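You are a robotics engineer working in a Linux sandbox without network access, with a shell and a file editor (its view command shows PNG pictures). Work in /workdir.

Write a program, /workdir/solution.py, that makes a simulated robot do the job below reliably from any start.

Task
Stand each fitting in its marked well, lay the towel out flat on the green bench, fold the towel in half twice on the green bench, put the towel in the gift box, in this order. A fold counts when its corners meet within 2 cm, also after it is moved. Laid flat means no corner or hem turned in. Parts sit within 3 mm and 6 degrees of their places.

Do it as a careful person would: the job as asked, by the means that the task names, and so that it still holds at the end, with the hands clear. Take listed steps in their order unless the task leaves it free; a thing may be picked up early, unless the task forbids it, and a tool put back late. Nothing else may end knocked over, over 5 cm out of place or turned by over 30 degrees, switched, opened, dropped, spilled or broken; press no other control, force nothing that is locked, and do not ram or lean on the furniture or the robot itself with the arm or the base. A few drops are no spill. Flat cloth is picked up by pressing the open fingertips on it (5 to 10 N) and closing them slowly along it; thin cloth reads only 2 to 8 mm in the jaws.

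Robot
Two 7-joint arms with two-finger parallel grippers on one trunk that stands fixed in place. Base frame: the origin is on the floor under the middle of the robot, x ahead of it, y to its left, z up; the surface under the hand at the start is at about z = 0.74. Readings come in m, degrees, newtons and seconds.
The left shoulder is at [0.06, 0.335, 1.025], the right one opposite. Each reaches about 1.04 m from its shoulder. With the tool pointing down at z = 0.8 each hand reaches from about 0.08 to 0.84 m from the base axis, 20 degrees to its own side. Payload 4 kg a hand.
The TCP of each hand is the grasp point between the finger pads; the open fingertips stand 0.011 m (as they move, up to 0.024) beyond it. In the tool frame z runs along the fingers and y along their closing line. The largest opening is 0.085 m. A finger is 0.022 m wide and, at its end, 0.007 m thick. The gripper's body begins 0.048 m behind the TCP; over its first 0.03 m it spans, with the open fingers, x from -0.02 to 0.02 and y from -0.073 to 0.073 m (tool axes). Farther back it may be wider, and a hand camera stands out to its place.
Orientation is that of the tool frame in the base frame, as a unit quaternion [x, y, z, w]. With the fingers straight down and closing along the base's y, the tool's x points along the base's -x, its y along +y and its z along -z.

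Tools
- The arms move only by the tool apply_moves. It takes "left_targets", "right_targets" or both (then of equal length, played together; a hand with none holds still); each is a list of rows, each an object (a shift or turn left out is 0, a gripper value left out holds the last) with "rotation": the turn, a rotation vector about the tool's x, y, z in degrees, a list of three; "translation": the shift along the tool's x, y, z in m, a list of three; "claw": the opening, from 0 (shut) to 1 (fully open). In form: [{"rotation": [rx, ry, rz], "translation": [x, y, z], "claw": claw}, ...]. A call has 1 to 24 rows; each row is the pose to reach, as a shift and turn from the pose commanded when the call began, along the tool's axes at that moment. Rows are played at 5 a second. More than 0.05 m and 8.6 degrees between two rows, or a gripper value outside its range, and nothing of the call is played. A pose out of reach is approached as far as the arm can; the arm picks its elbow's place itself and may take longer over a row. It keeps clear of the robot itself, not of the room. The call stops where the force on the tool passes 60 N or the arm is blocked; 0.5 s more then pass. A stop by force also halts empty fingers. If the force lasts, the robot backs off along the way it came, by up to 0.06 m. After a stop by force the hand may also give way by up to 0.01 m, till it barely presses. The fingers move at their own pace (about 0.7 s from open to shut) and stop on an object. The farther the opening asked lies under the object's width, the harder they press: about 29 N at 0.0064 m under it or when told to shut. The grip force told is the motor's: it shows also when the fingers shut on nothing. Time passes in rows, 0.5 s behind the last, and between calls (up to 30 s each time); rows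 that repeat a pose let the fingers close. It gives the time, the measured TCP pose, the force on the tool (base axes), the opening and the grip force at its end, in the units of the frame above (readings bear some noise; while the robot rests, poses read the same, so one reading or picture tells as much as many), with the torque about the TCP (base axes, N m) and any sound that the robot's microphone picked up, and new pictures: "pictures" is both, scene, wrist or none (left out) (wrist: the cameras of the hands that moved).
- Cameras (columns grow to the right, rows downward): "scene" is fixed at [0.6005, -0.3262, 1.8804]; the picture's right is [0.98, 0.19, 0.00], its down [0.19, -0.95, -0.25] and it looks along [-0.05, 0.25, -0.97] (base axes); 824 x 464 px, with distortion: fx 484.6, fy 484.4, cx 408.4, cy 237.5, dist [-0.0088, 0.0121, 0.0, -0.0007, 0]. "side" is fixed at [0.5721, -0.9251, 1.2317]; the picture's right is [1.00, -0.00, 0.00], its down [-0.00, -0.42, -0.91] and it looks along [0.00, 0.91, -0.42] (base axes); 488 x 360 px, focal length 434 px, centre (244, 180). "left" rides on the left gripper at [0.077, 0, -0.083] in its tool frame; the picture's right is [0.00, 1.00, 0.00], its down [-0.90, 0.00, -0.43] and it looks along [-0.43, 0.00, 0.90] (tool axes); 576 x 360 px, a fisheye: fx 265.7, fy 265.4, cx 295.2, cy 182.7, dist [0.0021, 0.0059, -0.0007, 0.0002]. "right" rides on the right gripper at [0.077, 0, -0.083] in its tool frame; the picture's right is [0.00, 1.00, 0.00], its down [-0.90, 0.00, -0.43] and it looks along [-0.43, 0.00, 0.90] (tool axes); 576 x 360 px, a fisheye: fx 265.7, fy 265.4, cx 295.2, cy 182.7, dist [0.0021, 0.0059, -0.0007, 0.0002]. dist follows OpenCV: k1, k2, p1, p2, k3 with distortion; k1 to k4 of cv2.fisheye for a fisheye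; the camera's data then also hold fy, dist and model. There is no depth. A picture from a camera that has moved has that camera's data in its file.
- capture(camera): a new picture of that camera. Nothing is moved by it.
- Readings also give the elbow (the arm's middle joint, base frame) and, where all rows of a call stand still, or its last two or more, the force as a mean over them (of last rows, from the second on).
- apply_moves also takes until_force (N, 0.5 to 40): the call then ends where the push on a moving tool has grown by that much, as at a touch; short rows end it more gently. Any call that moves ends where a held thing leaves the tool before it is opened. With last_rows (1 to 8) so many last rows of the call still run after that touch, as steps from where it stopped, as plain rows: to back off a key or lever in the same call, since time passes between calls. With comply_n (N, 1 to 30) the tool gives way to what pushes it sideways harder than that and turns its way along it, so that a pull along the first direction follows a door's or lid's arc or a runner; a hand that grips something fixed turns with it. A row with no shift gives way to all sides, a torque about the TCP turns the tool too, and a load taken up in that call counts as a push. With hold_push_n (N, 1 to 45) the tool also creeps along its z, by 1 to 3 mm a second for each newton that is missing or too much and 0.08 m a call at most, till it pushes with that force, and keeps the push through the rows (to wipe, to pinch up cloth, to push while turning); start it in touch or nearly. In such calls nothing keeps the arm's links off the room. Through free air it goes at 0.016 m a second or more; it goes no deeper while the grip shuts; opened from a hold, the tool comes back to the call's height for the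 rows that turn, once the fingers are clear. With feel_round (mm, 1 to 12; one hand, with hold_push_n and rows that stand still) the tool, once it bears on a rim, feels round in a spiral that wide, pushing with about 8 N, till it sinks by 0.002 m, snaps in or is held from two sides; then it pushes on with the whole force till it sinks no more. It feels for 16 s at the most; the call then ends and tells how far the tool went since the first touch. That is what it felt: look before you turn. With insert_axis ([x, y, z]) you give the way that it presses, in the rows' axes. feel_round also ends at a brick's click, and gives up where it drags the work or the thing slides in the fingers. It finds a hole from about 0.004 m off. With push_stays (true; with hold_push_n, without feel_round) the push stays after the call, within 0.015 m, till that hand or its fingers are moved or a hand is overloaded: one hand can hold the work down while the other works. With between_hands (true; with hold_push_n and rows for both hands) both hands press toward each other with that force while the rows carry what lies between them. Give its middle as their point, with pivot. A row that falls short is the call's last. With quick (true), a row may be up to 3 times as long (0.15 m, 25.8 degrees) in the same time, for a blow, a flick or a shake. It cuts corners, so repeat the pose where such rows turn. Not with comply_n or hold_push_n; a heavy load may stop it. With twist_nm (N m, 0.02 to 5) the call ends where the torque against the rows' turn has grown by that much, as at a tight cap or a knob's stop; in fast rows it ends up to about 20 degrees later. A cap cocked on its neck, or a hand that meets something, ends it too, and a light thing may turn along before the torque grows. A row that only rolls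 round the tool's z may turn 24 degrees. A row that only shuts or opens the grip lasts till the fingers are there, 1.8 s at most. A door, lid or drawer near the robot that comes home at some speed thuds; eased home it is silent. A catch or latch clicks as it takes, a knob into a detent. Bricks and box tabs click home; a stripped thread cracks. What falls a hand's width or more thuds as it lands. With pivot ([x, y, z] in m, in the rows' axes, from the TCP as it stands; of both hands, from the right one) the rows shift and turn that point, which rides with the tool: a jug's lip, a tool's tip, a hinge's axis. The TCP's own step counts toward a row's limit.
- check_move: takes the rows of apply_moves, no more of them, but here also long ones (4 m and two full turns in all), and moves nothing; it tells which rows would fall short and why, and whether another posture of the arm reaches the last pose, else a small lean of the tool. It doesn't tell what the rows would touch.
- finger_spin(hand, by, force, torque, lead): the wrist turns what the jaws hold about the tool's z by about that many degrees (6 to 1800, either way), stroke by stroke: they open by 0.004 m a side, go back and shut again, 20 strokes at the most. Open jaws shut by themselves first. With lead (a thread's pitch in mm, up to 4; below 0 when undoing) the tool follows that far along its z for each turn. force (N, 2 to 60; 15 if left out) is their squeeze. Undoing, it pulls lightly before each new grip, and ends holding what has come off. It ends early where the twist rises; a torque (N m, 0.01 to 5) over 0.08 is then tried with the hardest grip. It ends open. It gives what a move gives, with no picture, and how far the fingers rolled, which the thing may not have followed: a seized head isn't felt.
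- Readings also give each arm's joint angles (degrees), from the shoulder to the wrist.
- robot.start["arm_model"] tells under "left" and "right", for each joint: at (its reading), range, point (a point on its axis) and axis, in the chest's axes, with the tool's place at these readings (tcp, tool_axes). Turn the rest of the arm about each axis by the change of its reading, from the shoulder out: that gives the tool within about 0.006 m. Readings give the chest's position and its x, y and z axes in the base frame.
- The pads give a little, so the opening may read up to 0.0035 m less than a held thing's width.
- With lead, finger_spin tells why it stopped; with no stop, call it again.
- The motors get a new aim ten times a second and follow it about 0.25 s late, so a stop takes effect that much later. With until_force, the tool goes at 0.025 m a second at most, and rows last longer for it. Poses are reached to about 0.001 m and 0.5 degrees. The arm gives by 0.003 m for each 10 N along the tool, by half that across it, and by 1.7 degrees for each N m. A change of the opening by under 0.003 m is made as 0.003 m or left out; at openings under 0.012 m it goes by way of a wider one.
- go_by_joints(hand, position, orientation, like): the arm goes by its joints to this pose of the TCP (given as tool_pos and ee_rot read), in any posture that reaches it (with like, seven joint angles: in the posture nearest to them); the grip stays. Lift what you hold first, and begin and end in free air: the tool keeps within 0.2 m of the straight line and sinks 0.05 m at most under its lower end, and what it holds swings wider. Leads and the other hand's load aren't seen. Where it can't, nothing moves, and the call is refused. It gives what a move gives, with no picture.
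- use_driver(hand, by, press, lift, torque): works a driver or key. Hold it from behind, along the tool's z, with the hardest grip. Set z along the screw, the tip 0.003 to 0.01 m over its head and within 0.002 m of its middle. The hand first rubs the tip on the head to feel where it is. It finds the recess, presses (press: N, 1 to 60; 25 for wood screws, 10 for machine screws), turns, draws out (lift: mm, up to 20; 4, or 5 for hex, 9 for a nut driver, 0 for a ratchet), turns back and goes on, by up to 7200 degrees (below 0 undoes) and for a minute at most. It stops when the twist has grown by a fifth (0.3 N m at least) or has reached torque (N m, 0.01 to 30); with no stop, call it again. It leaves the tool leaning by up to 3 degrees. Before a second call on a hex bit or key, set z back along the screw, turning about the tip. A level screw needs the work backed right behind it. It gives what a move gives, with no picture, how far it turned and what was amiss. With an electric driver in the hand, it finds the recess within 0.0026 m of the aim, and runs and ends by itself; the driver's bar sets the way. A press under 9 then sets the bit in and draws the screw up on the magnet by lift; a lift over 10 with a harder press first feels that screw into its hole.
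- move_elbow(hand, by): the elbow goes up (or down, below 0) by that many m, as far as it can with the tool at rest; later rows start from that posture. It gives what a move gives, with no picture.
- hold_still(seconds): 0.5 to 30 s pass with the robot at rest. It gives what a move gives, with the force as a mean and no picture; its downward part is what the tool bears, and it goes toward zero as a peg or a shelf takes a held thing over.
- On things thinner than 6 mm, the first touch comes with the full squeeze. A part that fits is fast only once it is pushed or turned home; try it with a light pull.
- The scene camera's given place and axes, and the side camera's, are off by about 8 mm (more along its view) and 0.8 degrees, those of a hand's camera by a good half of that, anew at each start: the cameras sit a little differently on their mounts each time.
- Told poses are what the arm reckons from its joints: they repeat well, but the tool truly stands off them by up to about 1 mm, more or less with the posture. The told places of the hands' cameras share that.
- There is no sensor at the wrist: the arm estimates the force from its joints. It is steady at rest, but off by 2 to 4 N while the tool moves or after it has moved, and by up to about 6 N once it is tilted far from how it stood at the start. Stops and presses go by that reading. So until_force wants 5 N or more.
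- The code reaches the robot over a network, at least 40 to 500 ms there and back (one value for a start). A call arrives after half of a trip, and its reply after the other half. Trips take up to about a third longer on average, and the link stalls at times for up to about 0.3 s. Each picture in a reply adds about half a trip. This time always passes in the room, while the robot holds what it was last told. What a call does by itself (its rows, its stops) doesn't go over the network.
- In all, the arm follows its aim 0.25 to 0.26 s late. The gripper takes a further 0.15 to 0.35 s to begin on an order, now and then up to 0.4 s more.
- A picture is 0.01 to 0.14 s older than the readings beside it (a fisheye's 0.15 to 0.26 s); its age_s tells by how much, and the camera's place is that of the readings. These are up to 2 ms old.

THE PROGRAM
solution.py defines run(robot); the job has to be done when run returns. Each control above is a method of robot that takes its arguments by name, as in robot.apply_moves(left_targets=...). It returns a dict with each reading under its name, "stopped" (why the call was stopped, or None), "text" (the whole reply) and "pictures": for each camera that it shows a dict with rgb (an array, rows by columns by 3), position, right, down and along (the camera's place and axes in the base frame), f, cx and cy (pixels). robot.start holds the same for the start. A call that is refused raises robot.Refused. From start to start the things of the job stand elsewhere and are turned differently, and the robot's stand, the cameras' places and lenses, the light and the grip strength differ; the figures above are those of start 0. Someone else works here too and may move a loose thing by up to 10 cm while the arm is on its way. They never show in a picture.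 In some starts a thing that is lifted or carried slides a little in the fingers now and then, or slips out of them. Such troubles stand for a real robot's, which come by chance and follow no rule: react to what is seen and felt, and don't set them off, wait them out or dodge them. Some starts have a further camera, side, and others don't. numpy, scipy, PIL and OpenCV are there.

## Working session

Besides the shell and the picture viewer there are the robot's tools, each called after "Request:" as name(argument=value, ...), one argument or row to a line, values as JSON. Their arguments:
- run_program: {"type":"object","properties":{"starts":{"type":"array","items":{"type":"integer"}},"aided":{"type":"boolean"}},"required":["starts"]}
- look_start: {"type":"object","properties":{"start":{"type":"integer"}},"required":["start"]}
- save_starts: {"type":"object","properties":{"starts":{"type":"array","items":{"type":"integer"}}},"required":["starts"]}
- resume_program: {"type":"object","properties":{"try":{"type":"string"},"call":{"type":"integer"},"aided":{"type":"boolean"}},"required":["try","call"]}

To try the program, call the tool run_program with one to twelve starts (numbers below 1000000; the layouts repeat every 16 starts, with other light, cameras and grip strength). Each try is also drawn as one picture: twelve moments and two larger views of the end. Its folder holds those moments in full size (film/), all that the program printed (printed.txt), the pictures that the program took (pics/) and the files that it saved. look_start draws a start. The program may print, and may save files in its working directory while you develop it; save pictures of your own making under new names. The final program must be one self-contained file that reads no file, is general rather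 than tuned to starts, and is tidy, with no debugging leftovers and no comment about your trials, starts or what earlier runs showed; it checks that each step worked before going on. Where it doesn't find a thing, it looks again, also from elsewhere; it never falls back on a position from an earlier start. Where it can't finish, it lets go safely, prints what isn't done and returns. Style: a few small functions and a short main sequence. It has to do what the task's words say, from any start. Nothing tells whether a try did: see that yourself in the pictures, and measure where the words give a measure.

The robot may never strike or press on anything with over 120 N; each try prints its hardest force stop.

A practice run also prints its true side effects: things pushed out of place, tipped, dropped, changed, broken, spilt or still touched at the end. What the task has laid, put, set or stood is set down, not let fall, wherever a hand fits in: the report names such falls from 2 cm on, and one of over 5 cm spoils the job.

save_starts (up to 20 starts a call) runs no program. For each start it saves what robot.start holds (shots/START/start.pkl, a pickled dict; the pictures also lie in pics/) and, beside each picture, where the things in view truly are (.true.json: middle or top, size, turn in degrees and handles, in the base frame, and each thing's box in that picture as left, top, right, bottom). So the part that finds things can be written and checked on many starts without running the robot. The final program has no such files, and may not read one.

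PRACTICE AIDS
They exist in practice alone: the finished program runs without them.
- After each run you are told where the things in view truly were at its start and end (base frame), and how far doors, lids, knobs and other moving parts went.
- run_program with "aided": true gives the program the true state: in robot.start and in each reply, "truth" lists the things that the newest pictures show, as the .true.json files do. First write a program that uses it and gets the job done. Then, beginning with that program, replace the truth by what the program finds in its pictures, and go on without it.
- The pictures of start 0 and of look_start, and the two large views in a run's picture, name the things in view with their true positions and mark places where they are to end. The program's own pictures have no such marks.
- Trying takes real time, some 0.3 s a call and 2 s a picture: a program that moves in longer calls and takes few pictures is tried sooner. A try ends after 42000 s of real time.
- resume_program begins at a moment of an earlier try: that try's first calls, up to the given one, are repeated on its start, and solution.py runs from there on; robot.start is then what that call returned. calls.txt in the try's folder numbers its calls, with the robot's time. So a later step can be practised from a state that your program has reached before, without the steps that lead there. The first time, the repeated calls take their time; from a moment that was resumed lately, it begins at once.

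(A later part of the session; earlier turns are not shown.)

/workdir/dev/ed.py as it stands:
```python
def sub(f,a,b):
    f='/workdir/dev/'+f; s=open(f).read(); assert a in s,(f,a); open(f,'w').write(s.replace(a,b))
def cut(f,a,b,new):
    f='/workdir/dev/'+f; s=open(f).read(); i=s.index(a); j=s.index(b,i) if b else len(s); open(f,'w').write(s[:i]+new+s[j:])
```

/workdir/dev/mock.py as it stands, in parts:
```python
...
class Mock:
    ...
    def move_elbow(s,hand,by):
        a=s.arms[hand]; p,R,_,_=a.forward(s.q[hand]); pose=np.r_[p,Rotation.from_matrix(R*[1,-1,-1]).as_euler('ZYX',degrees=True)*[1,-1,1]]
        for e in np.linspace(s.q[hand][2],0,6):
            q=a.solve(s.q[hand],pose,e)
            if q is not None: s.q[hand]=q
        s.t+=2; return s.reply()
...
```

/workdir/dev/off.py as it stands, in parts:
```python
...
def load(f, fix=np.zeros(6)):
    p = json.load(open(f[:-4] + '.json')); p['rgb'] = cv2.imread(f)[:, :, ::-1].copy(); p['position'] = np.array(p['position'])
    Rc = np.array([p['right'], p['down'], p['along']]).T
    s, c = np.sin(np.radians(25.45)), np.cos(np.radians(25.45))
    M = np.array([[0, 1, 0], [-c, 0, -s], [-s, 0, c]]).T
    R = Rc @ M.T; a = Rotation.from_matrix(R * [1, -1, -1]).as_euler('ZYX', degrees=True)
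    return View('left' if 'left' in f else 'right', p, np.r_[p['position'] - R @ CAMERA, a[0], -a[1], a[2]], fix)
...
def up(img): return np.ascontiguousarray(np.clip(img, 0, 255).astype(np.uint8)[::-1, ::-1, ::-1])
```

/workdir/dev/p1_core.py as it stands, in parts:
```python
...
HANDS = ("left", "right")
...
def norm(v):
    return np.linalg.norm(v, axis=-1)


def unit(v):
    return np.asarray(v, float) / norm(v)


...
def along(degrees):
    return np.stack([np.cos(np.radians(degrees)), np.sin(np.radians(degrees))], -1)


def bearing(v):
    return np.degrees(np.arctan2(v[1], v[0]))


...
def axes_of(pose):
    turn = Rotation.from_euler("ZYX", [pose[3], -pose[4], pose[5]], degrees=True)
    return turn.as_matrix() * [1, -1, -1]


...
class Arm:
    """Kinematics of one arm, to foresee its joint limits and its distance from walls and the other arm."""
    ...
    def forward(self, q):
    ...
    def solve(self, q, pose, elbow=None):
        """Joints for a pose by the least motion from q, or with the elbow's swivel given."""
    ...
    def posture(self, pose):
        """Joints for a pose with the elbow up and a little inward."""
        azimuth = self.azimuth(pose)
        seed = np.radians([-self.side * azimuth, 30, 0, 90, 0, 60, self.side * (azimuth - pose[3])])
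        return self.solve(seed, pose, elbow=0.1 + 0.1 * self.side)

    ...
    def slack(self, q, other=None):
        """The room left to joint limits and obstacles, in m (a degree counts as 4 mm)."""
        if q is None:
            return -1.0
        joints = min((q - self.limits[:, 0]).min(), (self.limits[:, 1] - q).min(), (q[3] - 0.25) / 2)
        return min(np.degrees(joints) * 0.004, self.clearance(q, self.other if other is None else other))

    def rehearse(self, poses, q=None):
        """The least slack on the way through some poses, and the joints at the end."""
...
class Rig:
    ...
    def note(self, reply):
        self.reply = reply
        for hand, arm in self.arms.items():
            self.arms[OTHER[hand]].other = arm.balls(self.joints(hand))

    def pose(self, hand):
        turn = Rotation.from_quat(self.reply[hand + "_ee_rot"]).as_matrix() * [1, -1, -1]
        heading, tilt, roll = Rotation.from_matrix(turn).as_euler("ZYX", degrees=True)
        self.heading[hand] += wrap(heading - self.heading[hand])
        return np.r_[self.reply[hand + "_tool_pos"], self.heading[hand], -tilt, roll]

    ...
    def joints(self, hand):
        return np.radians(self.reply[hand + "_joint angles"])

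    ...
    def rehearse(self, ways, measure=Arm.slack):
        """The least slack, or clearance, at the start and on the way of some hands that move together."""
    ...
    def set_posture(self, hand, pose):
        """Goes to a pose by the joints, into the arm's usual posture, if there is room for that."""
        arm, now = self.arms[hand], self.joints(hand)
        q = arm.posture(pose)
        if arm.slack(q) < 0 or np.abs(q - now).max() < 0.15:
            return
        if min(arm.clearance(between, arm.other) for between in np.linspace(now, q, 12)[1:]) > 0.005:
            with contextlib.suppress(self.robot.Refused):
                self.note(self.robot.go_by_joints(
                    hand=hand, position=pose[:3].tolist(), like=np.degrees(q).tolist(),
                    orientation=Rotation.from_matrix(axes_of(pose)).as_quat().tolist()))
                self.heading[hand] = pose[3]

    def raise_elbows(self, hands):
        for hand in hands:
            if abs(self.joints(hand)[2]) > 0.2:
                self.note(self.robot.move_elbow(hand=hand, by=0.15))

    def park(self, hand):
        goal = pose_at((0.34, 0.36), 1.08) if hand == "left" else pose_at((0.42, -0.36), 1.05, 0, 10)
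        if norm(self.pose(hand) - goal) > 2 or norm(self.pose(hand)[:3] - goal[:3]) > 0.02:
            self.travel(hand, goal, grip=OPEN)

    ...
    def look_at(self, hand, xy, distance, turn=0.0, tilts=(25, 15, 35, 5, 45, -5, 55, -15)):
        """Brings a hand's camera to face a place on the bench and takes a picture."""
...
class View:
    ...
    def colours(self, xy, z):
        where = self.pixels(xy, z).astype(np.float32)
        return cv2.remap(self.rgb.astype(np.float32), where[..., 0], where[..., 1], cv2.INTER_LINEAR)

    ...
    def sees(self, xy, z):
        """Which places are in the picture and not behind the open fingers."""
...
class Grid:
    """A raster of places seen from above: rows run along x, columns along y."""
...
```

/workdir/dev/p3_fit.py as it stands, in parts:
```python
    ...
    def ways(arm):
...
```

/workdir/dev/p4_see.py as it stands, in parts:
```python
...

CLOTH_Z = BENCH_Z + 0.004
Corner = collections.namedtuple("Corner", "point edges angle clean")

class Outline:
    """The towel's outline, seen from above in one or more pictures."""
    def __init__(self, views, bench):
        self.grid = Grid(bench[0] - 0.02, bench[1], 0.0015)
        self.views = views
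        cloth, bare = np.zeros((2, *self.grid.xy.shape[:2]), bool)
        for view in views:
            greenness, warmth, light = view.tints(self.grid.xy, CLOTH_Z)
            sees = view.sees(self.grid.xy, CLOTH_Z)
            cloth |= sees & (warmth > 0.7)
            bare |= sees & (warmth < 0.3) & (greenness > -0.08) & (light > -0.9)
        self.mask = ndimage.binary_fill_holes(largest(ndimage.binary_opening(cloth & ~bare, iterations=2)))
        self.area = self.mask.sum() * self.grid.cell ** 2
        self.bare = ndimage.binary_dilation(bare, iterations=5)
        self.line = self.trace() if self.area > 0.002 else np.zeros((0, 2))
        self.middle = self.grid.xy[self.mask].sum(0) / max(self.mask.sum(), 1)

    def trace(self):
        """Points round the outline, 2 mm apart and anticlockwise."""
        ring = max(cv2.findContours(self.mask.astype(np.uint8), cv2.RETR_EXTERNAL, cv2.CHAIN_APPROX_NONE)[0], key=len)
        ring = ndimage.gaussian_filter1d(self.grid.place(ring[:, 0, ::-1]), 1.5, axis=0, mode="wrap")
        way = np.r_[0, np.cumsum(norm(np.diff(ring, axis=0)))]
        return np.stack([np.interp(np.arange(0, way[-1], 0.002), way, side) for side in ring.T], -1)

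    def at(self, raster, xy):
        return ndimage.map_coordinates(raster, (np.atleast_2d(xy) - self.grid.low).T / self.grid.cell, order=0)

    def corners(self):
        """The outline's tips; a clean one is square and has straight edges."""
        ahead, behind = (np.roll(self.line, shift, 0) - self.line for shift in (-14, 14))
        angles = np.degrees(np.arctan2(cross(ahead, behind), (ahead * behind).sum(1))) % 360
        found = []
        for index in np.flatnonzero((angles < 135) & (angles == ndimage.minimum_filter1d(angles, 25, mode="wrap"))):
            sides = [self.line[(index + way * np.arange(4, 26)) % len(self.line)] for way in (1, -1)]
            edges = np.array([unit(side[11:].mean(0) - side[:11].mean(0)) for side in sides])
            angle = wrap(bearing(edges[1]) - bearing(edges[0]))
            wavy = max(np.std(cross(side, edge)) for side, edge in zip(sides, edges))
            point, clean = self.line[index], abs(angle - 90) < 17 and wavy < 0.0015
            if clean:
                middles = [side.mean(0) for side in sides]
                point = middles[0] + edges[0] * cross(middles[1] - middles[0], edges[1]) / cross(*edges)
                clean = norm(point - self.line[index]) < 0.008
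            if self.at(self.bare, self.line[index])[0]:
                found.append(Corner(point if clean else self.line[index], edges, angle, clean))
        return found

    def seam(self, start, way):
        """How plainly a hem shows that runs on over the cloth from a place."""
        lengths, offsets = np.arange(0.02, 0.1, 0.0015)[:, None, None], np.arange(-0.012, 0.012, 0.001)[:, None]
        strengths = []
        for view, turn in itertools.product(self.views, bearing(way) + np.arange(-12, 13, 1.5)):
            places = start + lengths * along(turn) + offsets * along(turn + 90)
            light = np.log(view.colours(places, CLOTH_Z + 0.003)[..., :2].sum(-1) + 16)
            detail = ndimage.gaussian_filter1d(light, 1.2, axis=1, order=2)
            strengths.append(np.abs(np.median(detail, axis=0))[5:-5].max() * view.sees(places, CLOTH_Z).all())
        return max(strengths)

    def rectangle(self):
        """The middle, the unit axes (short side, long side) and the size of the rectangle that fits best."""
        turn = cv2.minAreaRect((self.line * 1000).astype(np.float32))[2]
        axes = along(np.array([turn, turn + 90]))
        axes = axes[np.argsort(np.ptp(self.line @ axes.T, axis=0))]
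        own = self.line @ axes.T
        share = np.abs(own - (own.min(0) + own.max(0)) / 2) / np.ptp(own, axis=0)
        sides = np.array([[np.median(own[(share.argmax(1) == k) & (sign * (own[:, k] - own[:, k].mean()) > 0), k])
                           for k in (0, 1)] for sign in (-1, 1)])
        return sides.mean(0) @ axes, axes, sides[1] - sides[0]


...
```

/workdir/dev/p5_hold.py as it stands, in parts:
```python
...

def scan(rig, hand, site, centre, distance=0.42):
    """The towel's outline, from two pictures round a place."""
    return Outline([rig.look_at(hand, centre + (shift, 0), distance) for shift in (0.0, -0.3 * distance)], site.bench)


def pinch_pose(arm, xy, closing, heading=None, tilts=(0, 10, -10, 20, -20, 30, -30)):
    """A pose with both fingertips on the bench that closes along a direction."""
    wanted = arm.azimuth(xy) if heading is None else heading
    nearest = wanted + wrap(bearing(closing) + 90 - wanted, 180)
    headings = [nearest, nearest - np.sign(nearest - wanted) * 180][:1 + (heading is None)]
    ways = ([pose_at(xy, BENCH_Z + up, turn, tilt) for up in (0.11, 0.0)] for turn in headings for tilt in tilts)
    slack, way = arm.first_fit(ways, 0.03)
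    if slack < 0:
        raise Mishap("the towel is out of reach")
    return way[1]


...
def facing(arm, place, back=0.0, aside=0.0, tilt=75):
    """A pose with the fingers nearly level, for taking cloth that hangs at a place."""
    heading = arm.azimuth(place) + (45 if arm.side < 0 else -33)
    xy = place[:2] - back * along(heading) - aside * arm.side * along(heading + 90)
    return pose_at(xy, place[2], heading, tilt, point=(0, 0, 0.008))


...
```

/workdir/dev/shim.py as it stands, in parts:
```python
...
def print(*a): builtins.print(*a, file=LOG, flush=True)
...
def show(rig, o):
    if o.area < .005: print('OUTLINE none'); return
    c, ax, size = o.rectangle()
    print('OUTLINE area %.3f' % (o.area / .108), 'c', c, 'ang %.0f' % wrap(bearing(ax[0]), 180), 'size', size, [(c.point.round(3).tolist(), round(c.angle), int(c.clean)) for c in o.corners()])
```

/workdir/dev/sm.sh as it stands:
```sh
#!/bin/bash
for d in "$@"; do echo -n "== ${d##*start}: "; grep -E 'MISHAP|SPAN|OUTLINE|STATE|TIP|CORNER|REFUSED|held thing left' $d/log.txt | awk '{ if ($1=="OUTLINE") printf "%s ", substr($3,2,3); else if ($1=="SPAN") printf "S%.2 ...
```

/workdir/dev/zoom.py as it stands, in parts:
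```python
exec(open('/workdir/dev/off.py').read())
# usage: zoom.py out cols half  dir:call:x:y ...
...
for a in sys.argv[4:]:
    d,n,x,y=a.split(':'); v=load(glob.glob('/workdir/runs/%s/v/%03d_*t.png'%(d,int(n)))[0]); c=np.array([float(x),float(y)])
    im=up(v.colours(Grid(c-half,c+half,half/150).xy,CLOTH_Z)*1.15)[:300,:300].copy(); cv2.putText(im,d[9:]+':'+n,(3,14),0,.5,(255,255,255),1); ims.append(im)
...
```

View /tmp/o.png

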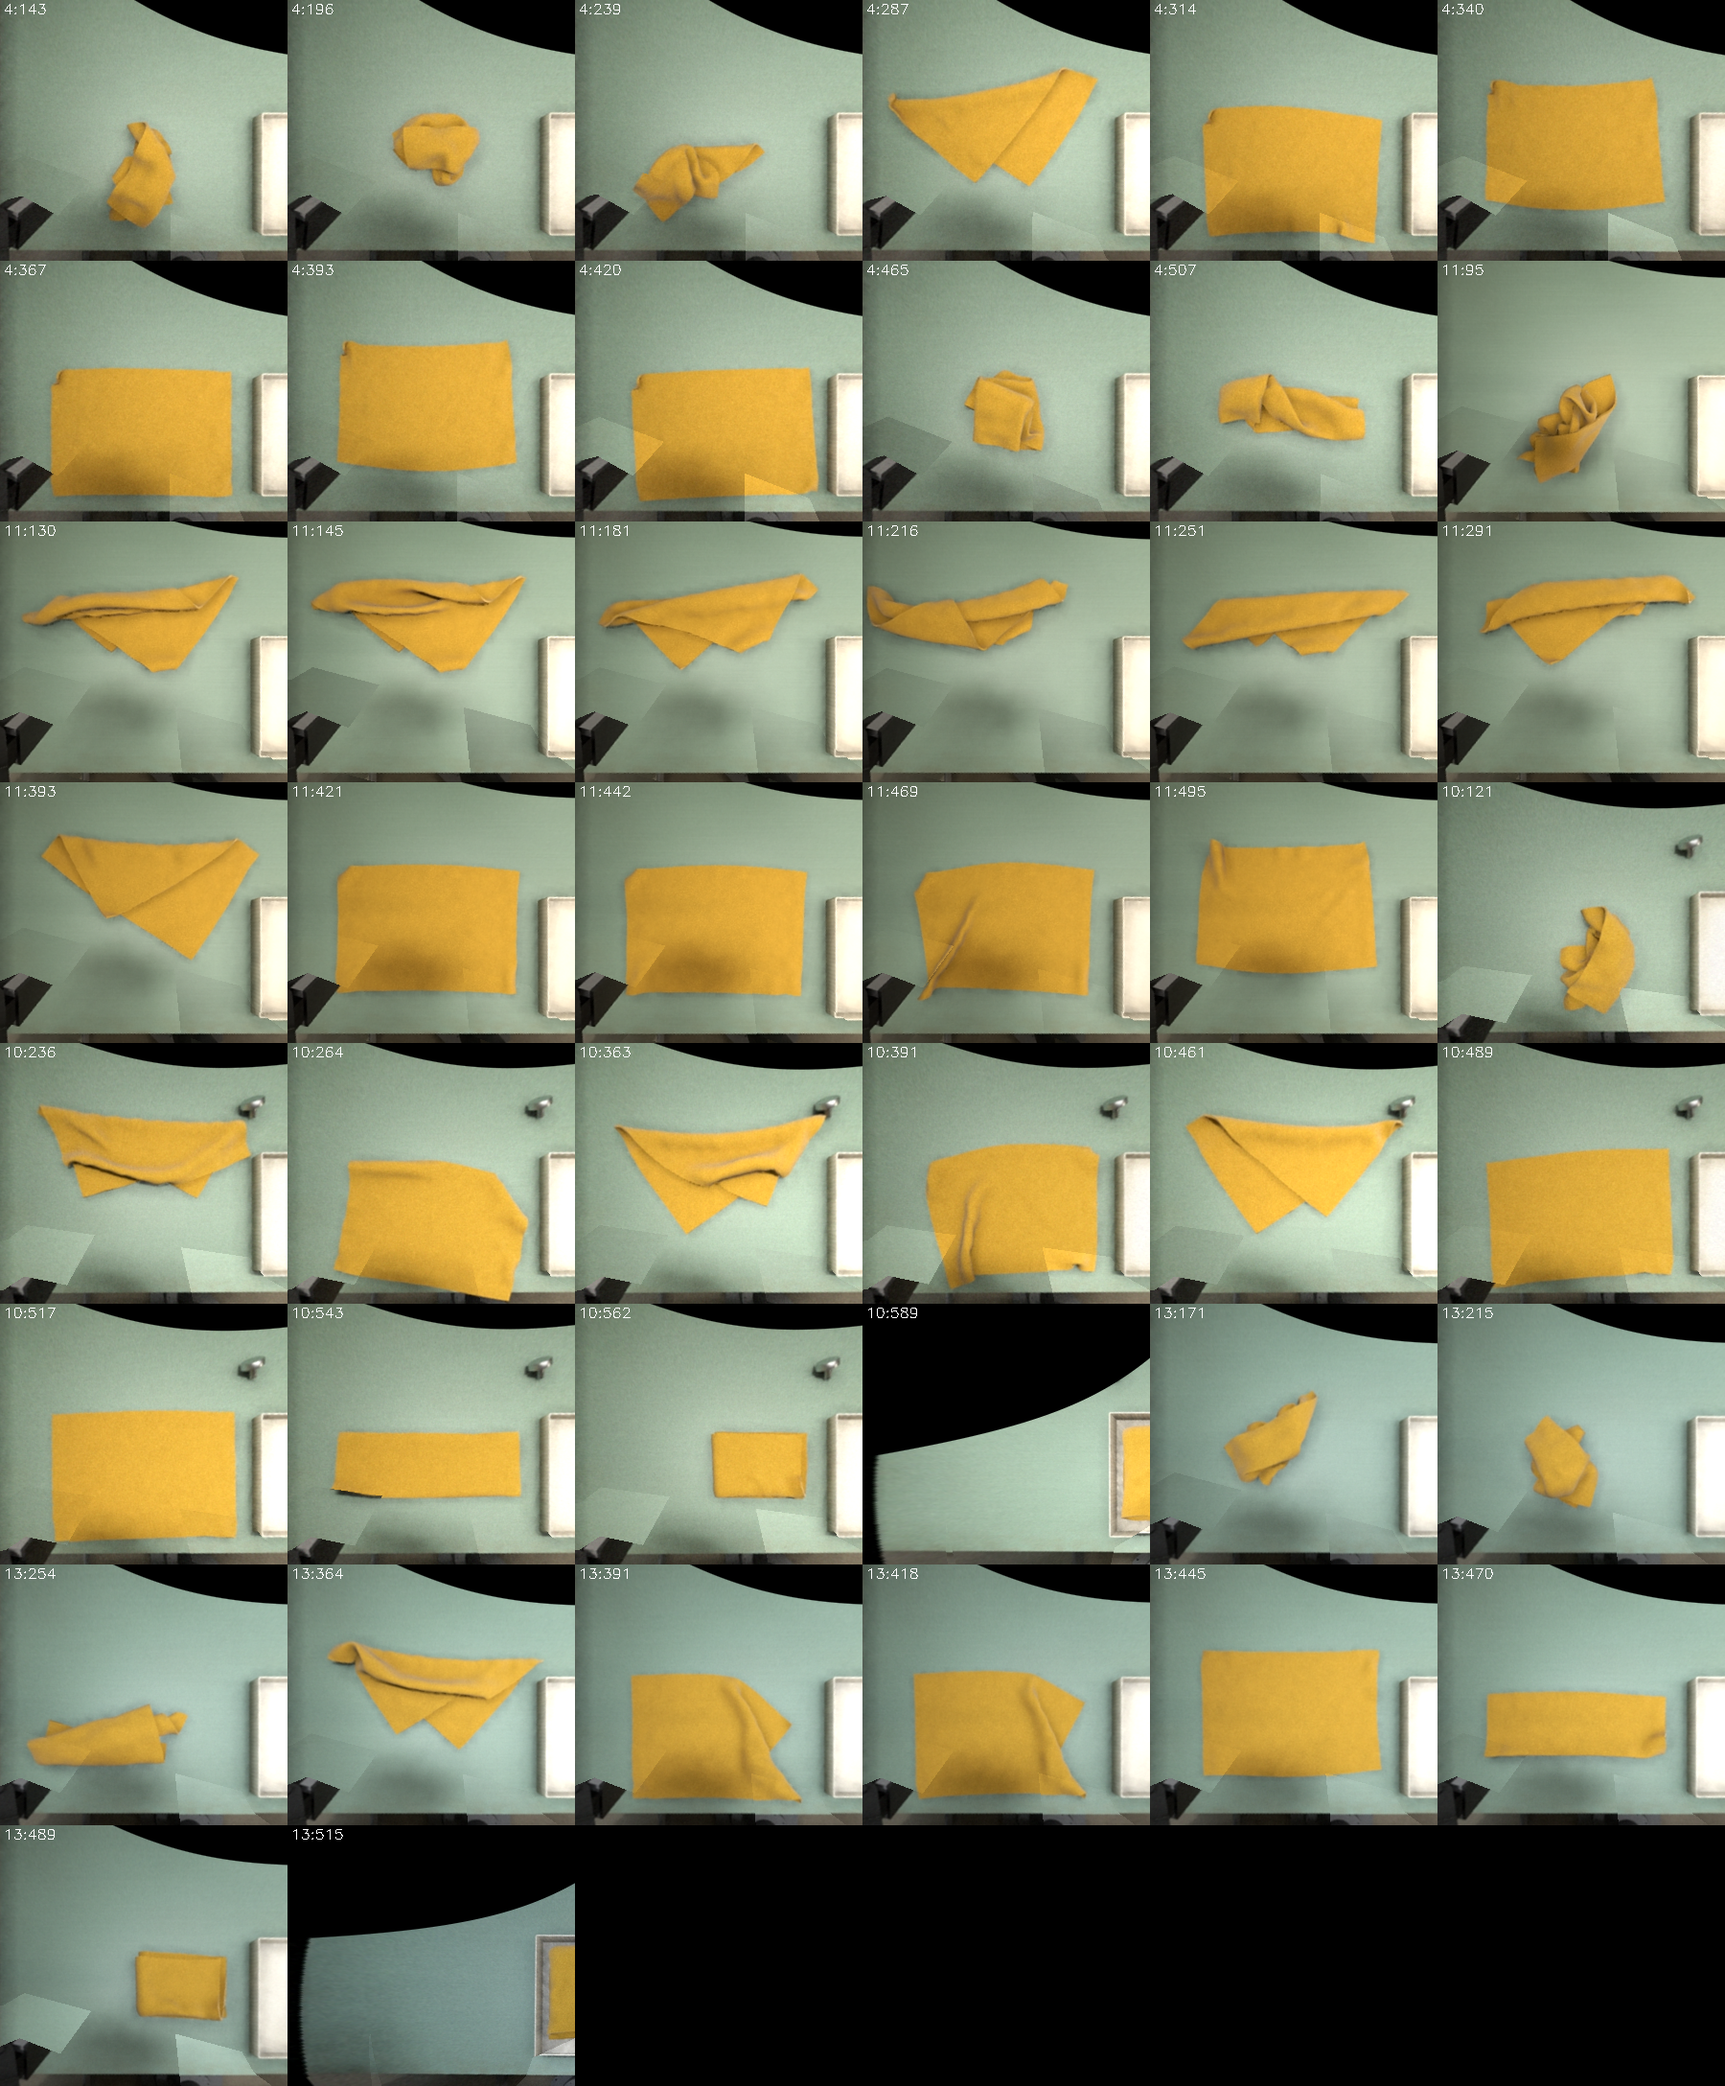

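```bash
cd /workdir; cat > /tmp/e.py <<'E'
exec(open('/workdir/dev/ed.py').read())
cut('p4_see.py','    def seam(','    def rectangle(','''    def hem(self, start, end):
        """The share of the way between two places along which the outline's border or a hem on the cloth shows."""
        way = unit(end - start)
        places = start + np.arange(0.05, norm(end - start) - 0.05, 0.002)[:, None, None] * way \\
            + np.arange(-0.036, 0.036, 0.001)[:, None] * along(bearing(way) + 90)
        cloth = self.at(self.mask, places)
        shows = ndimage.morphological_gradient(np.float32(cloth), (1, 5))
        for view in self.views:
            light = np.log(view.colours(places, CLOTH_Z + 0.003)[..., :2].sum(-1) + 16)
            detail = np.abs(ndimage.gaussian_filter(light, (2, 1.2), order=(0, 2))) * view.sees(places, CLOTH_Z)
            shows = np.maximum(shows, np.clip(detail / (HEM * np.median(detail[cloth]) + 0.003) - 0.5, 0, 1) * cloth)
        offsets = np.abs(np.linspace(-1, 1, shows.shape[1]))
        best = -100.0 * (offsets > 0.6)
        for row in shows:
            best = row + np.maximum(best, ndimage.maximum_filter1d(best, 3) - 0.2)
        return best[offsets < 0.6].max() / len(shows)

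''')
sub('p4_see.py','''(np.atleast_2d(xy) - self.grid.low).T / self.grid.cell, order=0)''','''np.moveaxis(np.atleast_2d(xy) - self.grid.low, -1, 0) / self.grid.cell, order=0)''')
sub('p4_see.py','CLOTH_Z = ','HEM=3\nCLOTH_Z = ')
E
python3 /tmp/e.py
cat > /tmp/c1.py <<'E'
exec(open('/workdir/dev/off.py').read())
ims=[]
for d in sys.argv[1:]:
    L=open(d+'/log.txt').read().splitlines(); last=[]; S=pickle.load(open(d+'/fit.pkl','rb')); b=S['bench']; st=int(d.split('start')[-1])
    g=Grid((b[0,0],b[1,1]-.6),(b[0,0]+.52,b[1,1]),.0024)
    for l in L:
        if 'PIC' in l and 'look' in l: last.append(int(l.split()[0]))
        if l.startswith('OUTLINE area') and .38<float(l.split()[2])<.9 and not 'flat' in ''.join(x for x in L[:L.index(l)] if x.startswith('STATE')):
            V=[load(glob.glob(d+'/v/%03d_*t.png'%n)[0],S['fix']['left']) for n in last[-2:]]; o=Outline(V,b)
            im=up(V[0].colours(g.xy,CLOTH_Z)*1.15); cv2.putText(im,'%d:%d'%(st,last[-1]),(3,14),0,.5,(255,255,255),1)
            px=lambda p:tuple(int(x) for x in (np.array(im.shape[:2])-1-(p-g.low)/g.cell)[::-1])
            for c in o.corners(): cv2.circle(im,px(c.point),4,(0,160,0) if c.clean else (0,0,255),1)
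            for a,c in itertools.combinations(o.corners(),2):
                line=c.point-a.point
                if .33<norm(line)<.425 and abs(line[1])>.24:
                    h=o.hem(a.point,c.point); cv2.putText(im,'%d'%(h*100),px(a.point+line*.5),0,.5,(255,0,0),2 if h>.7 else 1); cv2.line(im,px(a.point+line*.25),px(a.point+line*.4),(255,0,0),1)
            ims.append(im)
cols=7; h,w=np.min([i.shape[:2] for i in ims],0); M=np.zeros((h*((len(ims)+cols-1)//cols),w*cols,3),np.uint8)
for k,i in enumerate(ims): M[k//cols*h:k//cols*h+h,k%cols*w:k%cols*w+w]=i[:h,:w]
cv2.imwrite('/tmp/o.png',M)
E
python3 /tmp/c1.py runs/011_start{0,2,3,4,5,7,9,10,11,12,13}
```

```text
(no output)
```

View /tmp/o.png

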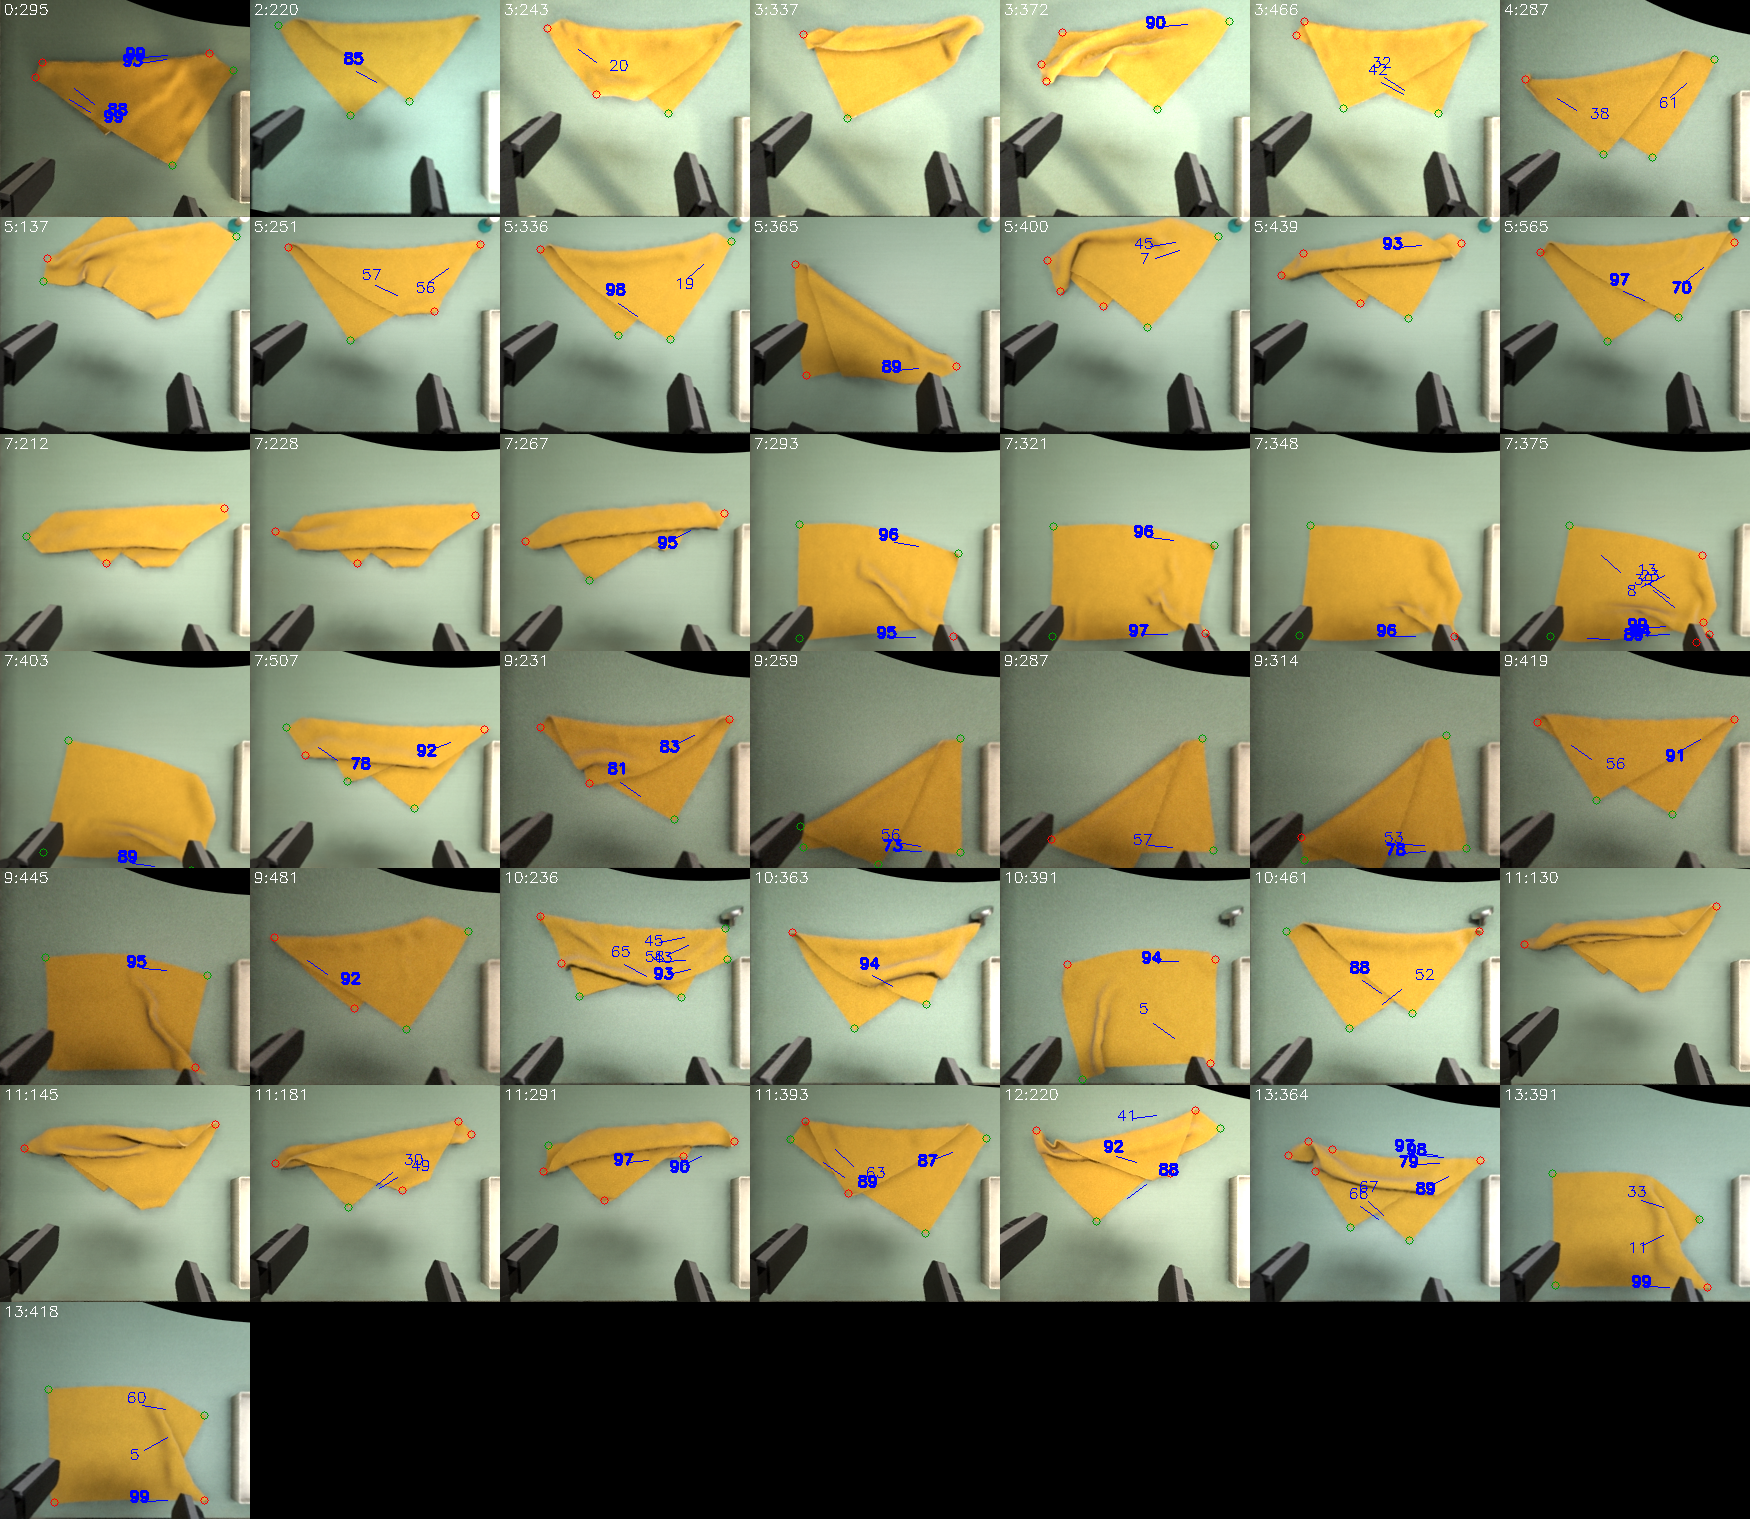

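```bash
cd /workdir; cat > /tmp/c2.py <<'E'
exec(open('/workdir/dev/off.py').read())
ims=[]
for st,n in ((3,466),(2,220),(10,363),(9,445)):
    d=f'runs/011_start{st}'; S=pickle.load(open(d+'/fit.pkl','rb')); b=S['bench']
    fs=[f for f in sorted(glob.glob(d+'/v/*_left.png')) if int(f[-12:-9])<=n][-2:]
    V=[load(f,S['fix']['left']) for f in fs]; o=Outline(V,b)
    im=np.dstack([o.mask*200,o.bare*120,sum(v.sees(o.grid.xy,CLOTH_Z)*100 for v in V)])
    ims.append(np.vstack([up(im)[:420,:440],up(V[0].colours(o.grid.xy,CLOTH_Z))[:420,:440]]))
cv2.imwrite('/tmp/o.png',np.hstack([i[:820] for i in ims]))
E
python3 /tmp/c2.py
```

```text
(no output)
```

View /tmp/o.png

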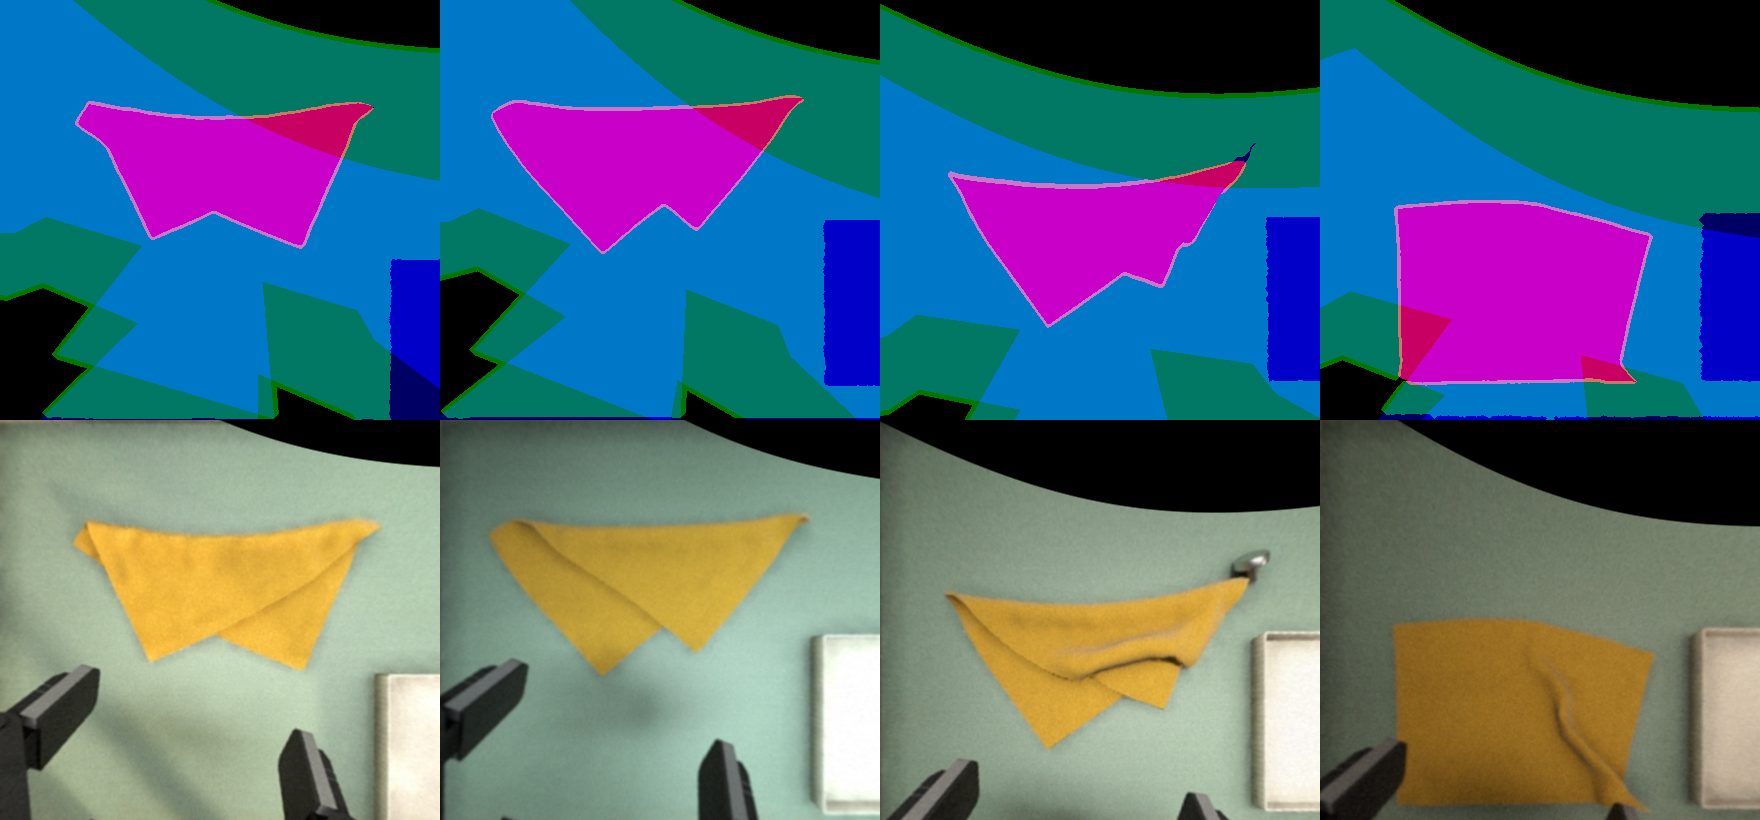

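```bash
cd /workdir; cat > /tmp/e.py <<'E'
exec(open('/workdir/dev/ed.py').read())
sub('p4_see.py','HEM=3\n','')
sub('p4_see.py','HEM * np','3 * np')
sub('p4_see.py','''        cloth, bare = np.zeros((2, *self.grid.xy.shape[:2]), bool)''','''        cloth, bare, seen = np.zeros((3, *self.grid.xy.shape[:2]), bool)''')
sub('p4_see.py','''            cloth |= sees & (warmth > 0.7)
''','''            seen |= sees
            cloth |= sees & (warmth > 0.7)
''')
sub('p4_see.py','''        self.bare = ndimage.binary_dilation(bare, iterations=5)
        self.line = self.trace() if self.area > 0.002 else np.zeros((0, 2))
''','''        self.line = self.trace() if self.area > 0.002 else np.zeros((0, 2))
        self.hidden = self.at(ndimage.binary_dilation(~seen, iterations=5), self.line)
''')
sub('p4_see.py','''            if self.at(self.bare, self.line[index])[0]:''','''            if not self.hidden[index]:''')
sub('p4_see.py','np.atleast_2d(xy) - self.grid.low','xy - self.grid.low')
cut('p5_hold.py','def scan','def pinch_pose','''def scan(rig, hand, site, centre, distance=0.42):
    """The towel's outline, from two pictures round a place and more of what these don't show."""
    outline = Outline([rig.look_at(hand, centre + (shift, 0), distance) for shift in (0.0, -0.3 * distance)], site.bench)
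    for turn in (0, 30):
        if outline.hidden.any():
            spot = np.minimum(outline.line[outline.hidden][0], site.bench[1] - 0.12)
            outline = Outline([*outline.views, rig.look_at(hand, spot, 0.35, turn)], site.bench)
    return outline


''')
cut('p1_core.py','    def raise_elbows','    def park','''    def make_room(self, ways):
        """Swings the elbows, with the hands at rest, if the moves to come leave too little room."""
        if self.rehearse(ways)[1] >= 0.04:
            return
        for hand in ways:
            arm, here = self.arms[hand], self.pose(hand)
            if here[2] < 0.9:
                if abs(self.joints(hand)[2]) > 0.2:
                    self.note(self.robot.move_elbow(hand=hand, by=0.15))
                continue
            postures = [self.joints(hand)]
            while len(postures) < 5 and postures[-1][2] < 0.7 and arm.rehearse([here, *ways[hand]], postures[-1])[0] < 0.06:
                q = arm.solve(postures[-1], here, postures[-1][2] + 0.35)
                if arm.slack(q) < 0.02:
                    break
                postures.append(q)
            for q in postures[1:]:
                self.go_by_joints(hand, here, q)

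''')
cut('p1_core.py','''            with contextlib.suppress(self.robot.Refused):''','    def make_room','''            self.go_by_joints(hand, pose, q)

    def go_by_joints(self, hand, pose, q):
        with contextlib.suppress(self.robot.Refused):
            self.note(self.robot.go_by_joints(
                hand=hand, position=pose[:3].tolist(), like=np.degrees(q).tolist(),
                orientation=Rotation.from_matrix(axes_of(pose)).as_quat().tolist()))
            self.heading[hand] = pose[3]

''')
E
python3 /tmp/e.py; python3 - <<'E'
exec(open('/workdir/dev/mock.py').read())
start=pickle.load(open('/workdir/shots/0/start.pkl','rb'))
for h in HANDS:
    a=Arm(start,h); p=facing(a,np.array([.65,.05*a.side,1.27]),tilt=65); q=a.posture(p)
    for e in (-.7,-.35,0,.35,.7): r=a.solve(q,p,e); print(h,e,np.degrees(r).round(),a.forward(r)[2][3].round(3))
E
```

```text
left -0.7 [-22.  22. -40.  75. -43.  46.  68.] [0.202 0.394 1.416]
left -0.35 [ -9.  19. -20.  76. -54.  51.  74.] [0.193 0.358 1.423]
left 0 [  4.  18.   0.  76. -62.  56.  77.] [0.189 0.326 1.425]
left 0.35 [ 18.  18.  20.  77. -70.  62.  80.] [0.187 0.295 1.424]
left 0.7 [ 31.  20.  40.  77. -77.  68.  82.] [0.189 0.26  1.419]
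right -0.7 [-20.  30. -40.  64. -41.  60.  72.] [ 0.253 -0.409  1.39 ]
right -0.35 [-10.  27. -20.  64. -53.  66.  78.] [ 0.244 -0.37   1.401]
right 0 [  1.  25.   0.  65. -64.  72.  81.] [ 0.24  -0.333  1.405]
right 0.35 [ 12.  26.  20.  65. -73.  78.  84.] [ 0.242 -0.296  1.403]
right 0.7 [ 23.  28.  40.  66. -82.  85.  85.] [ 0.247 -0.258  1.395]
```

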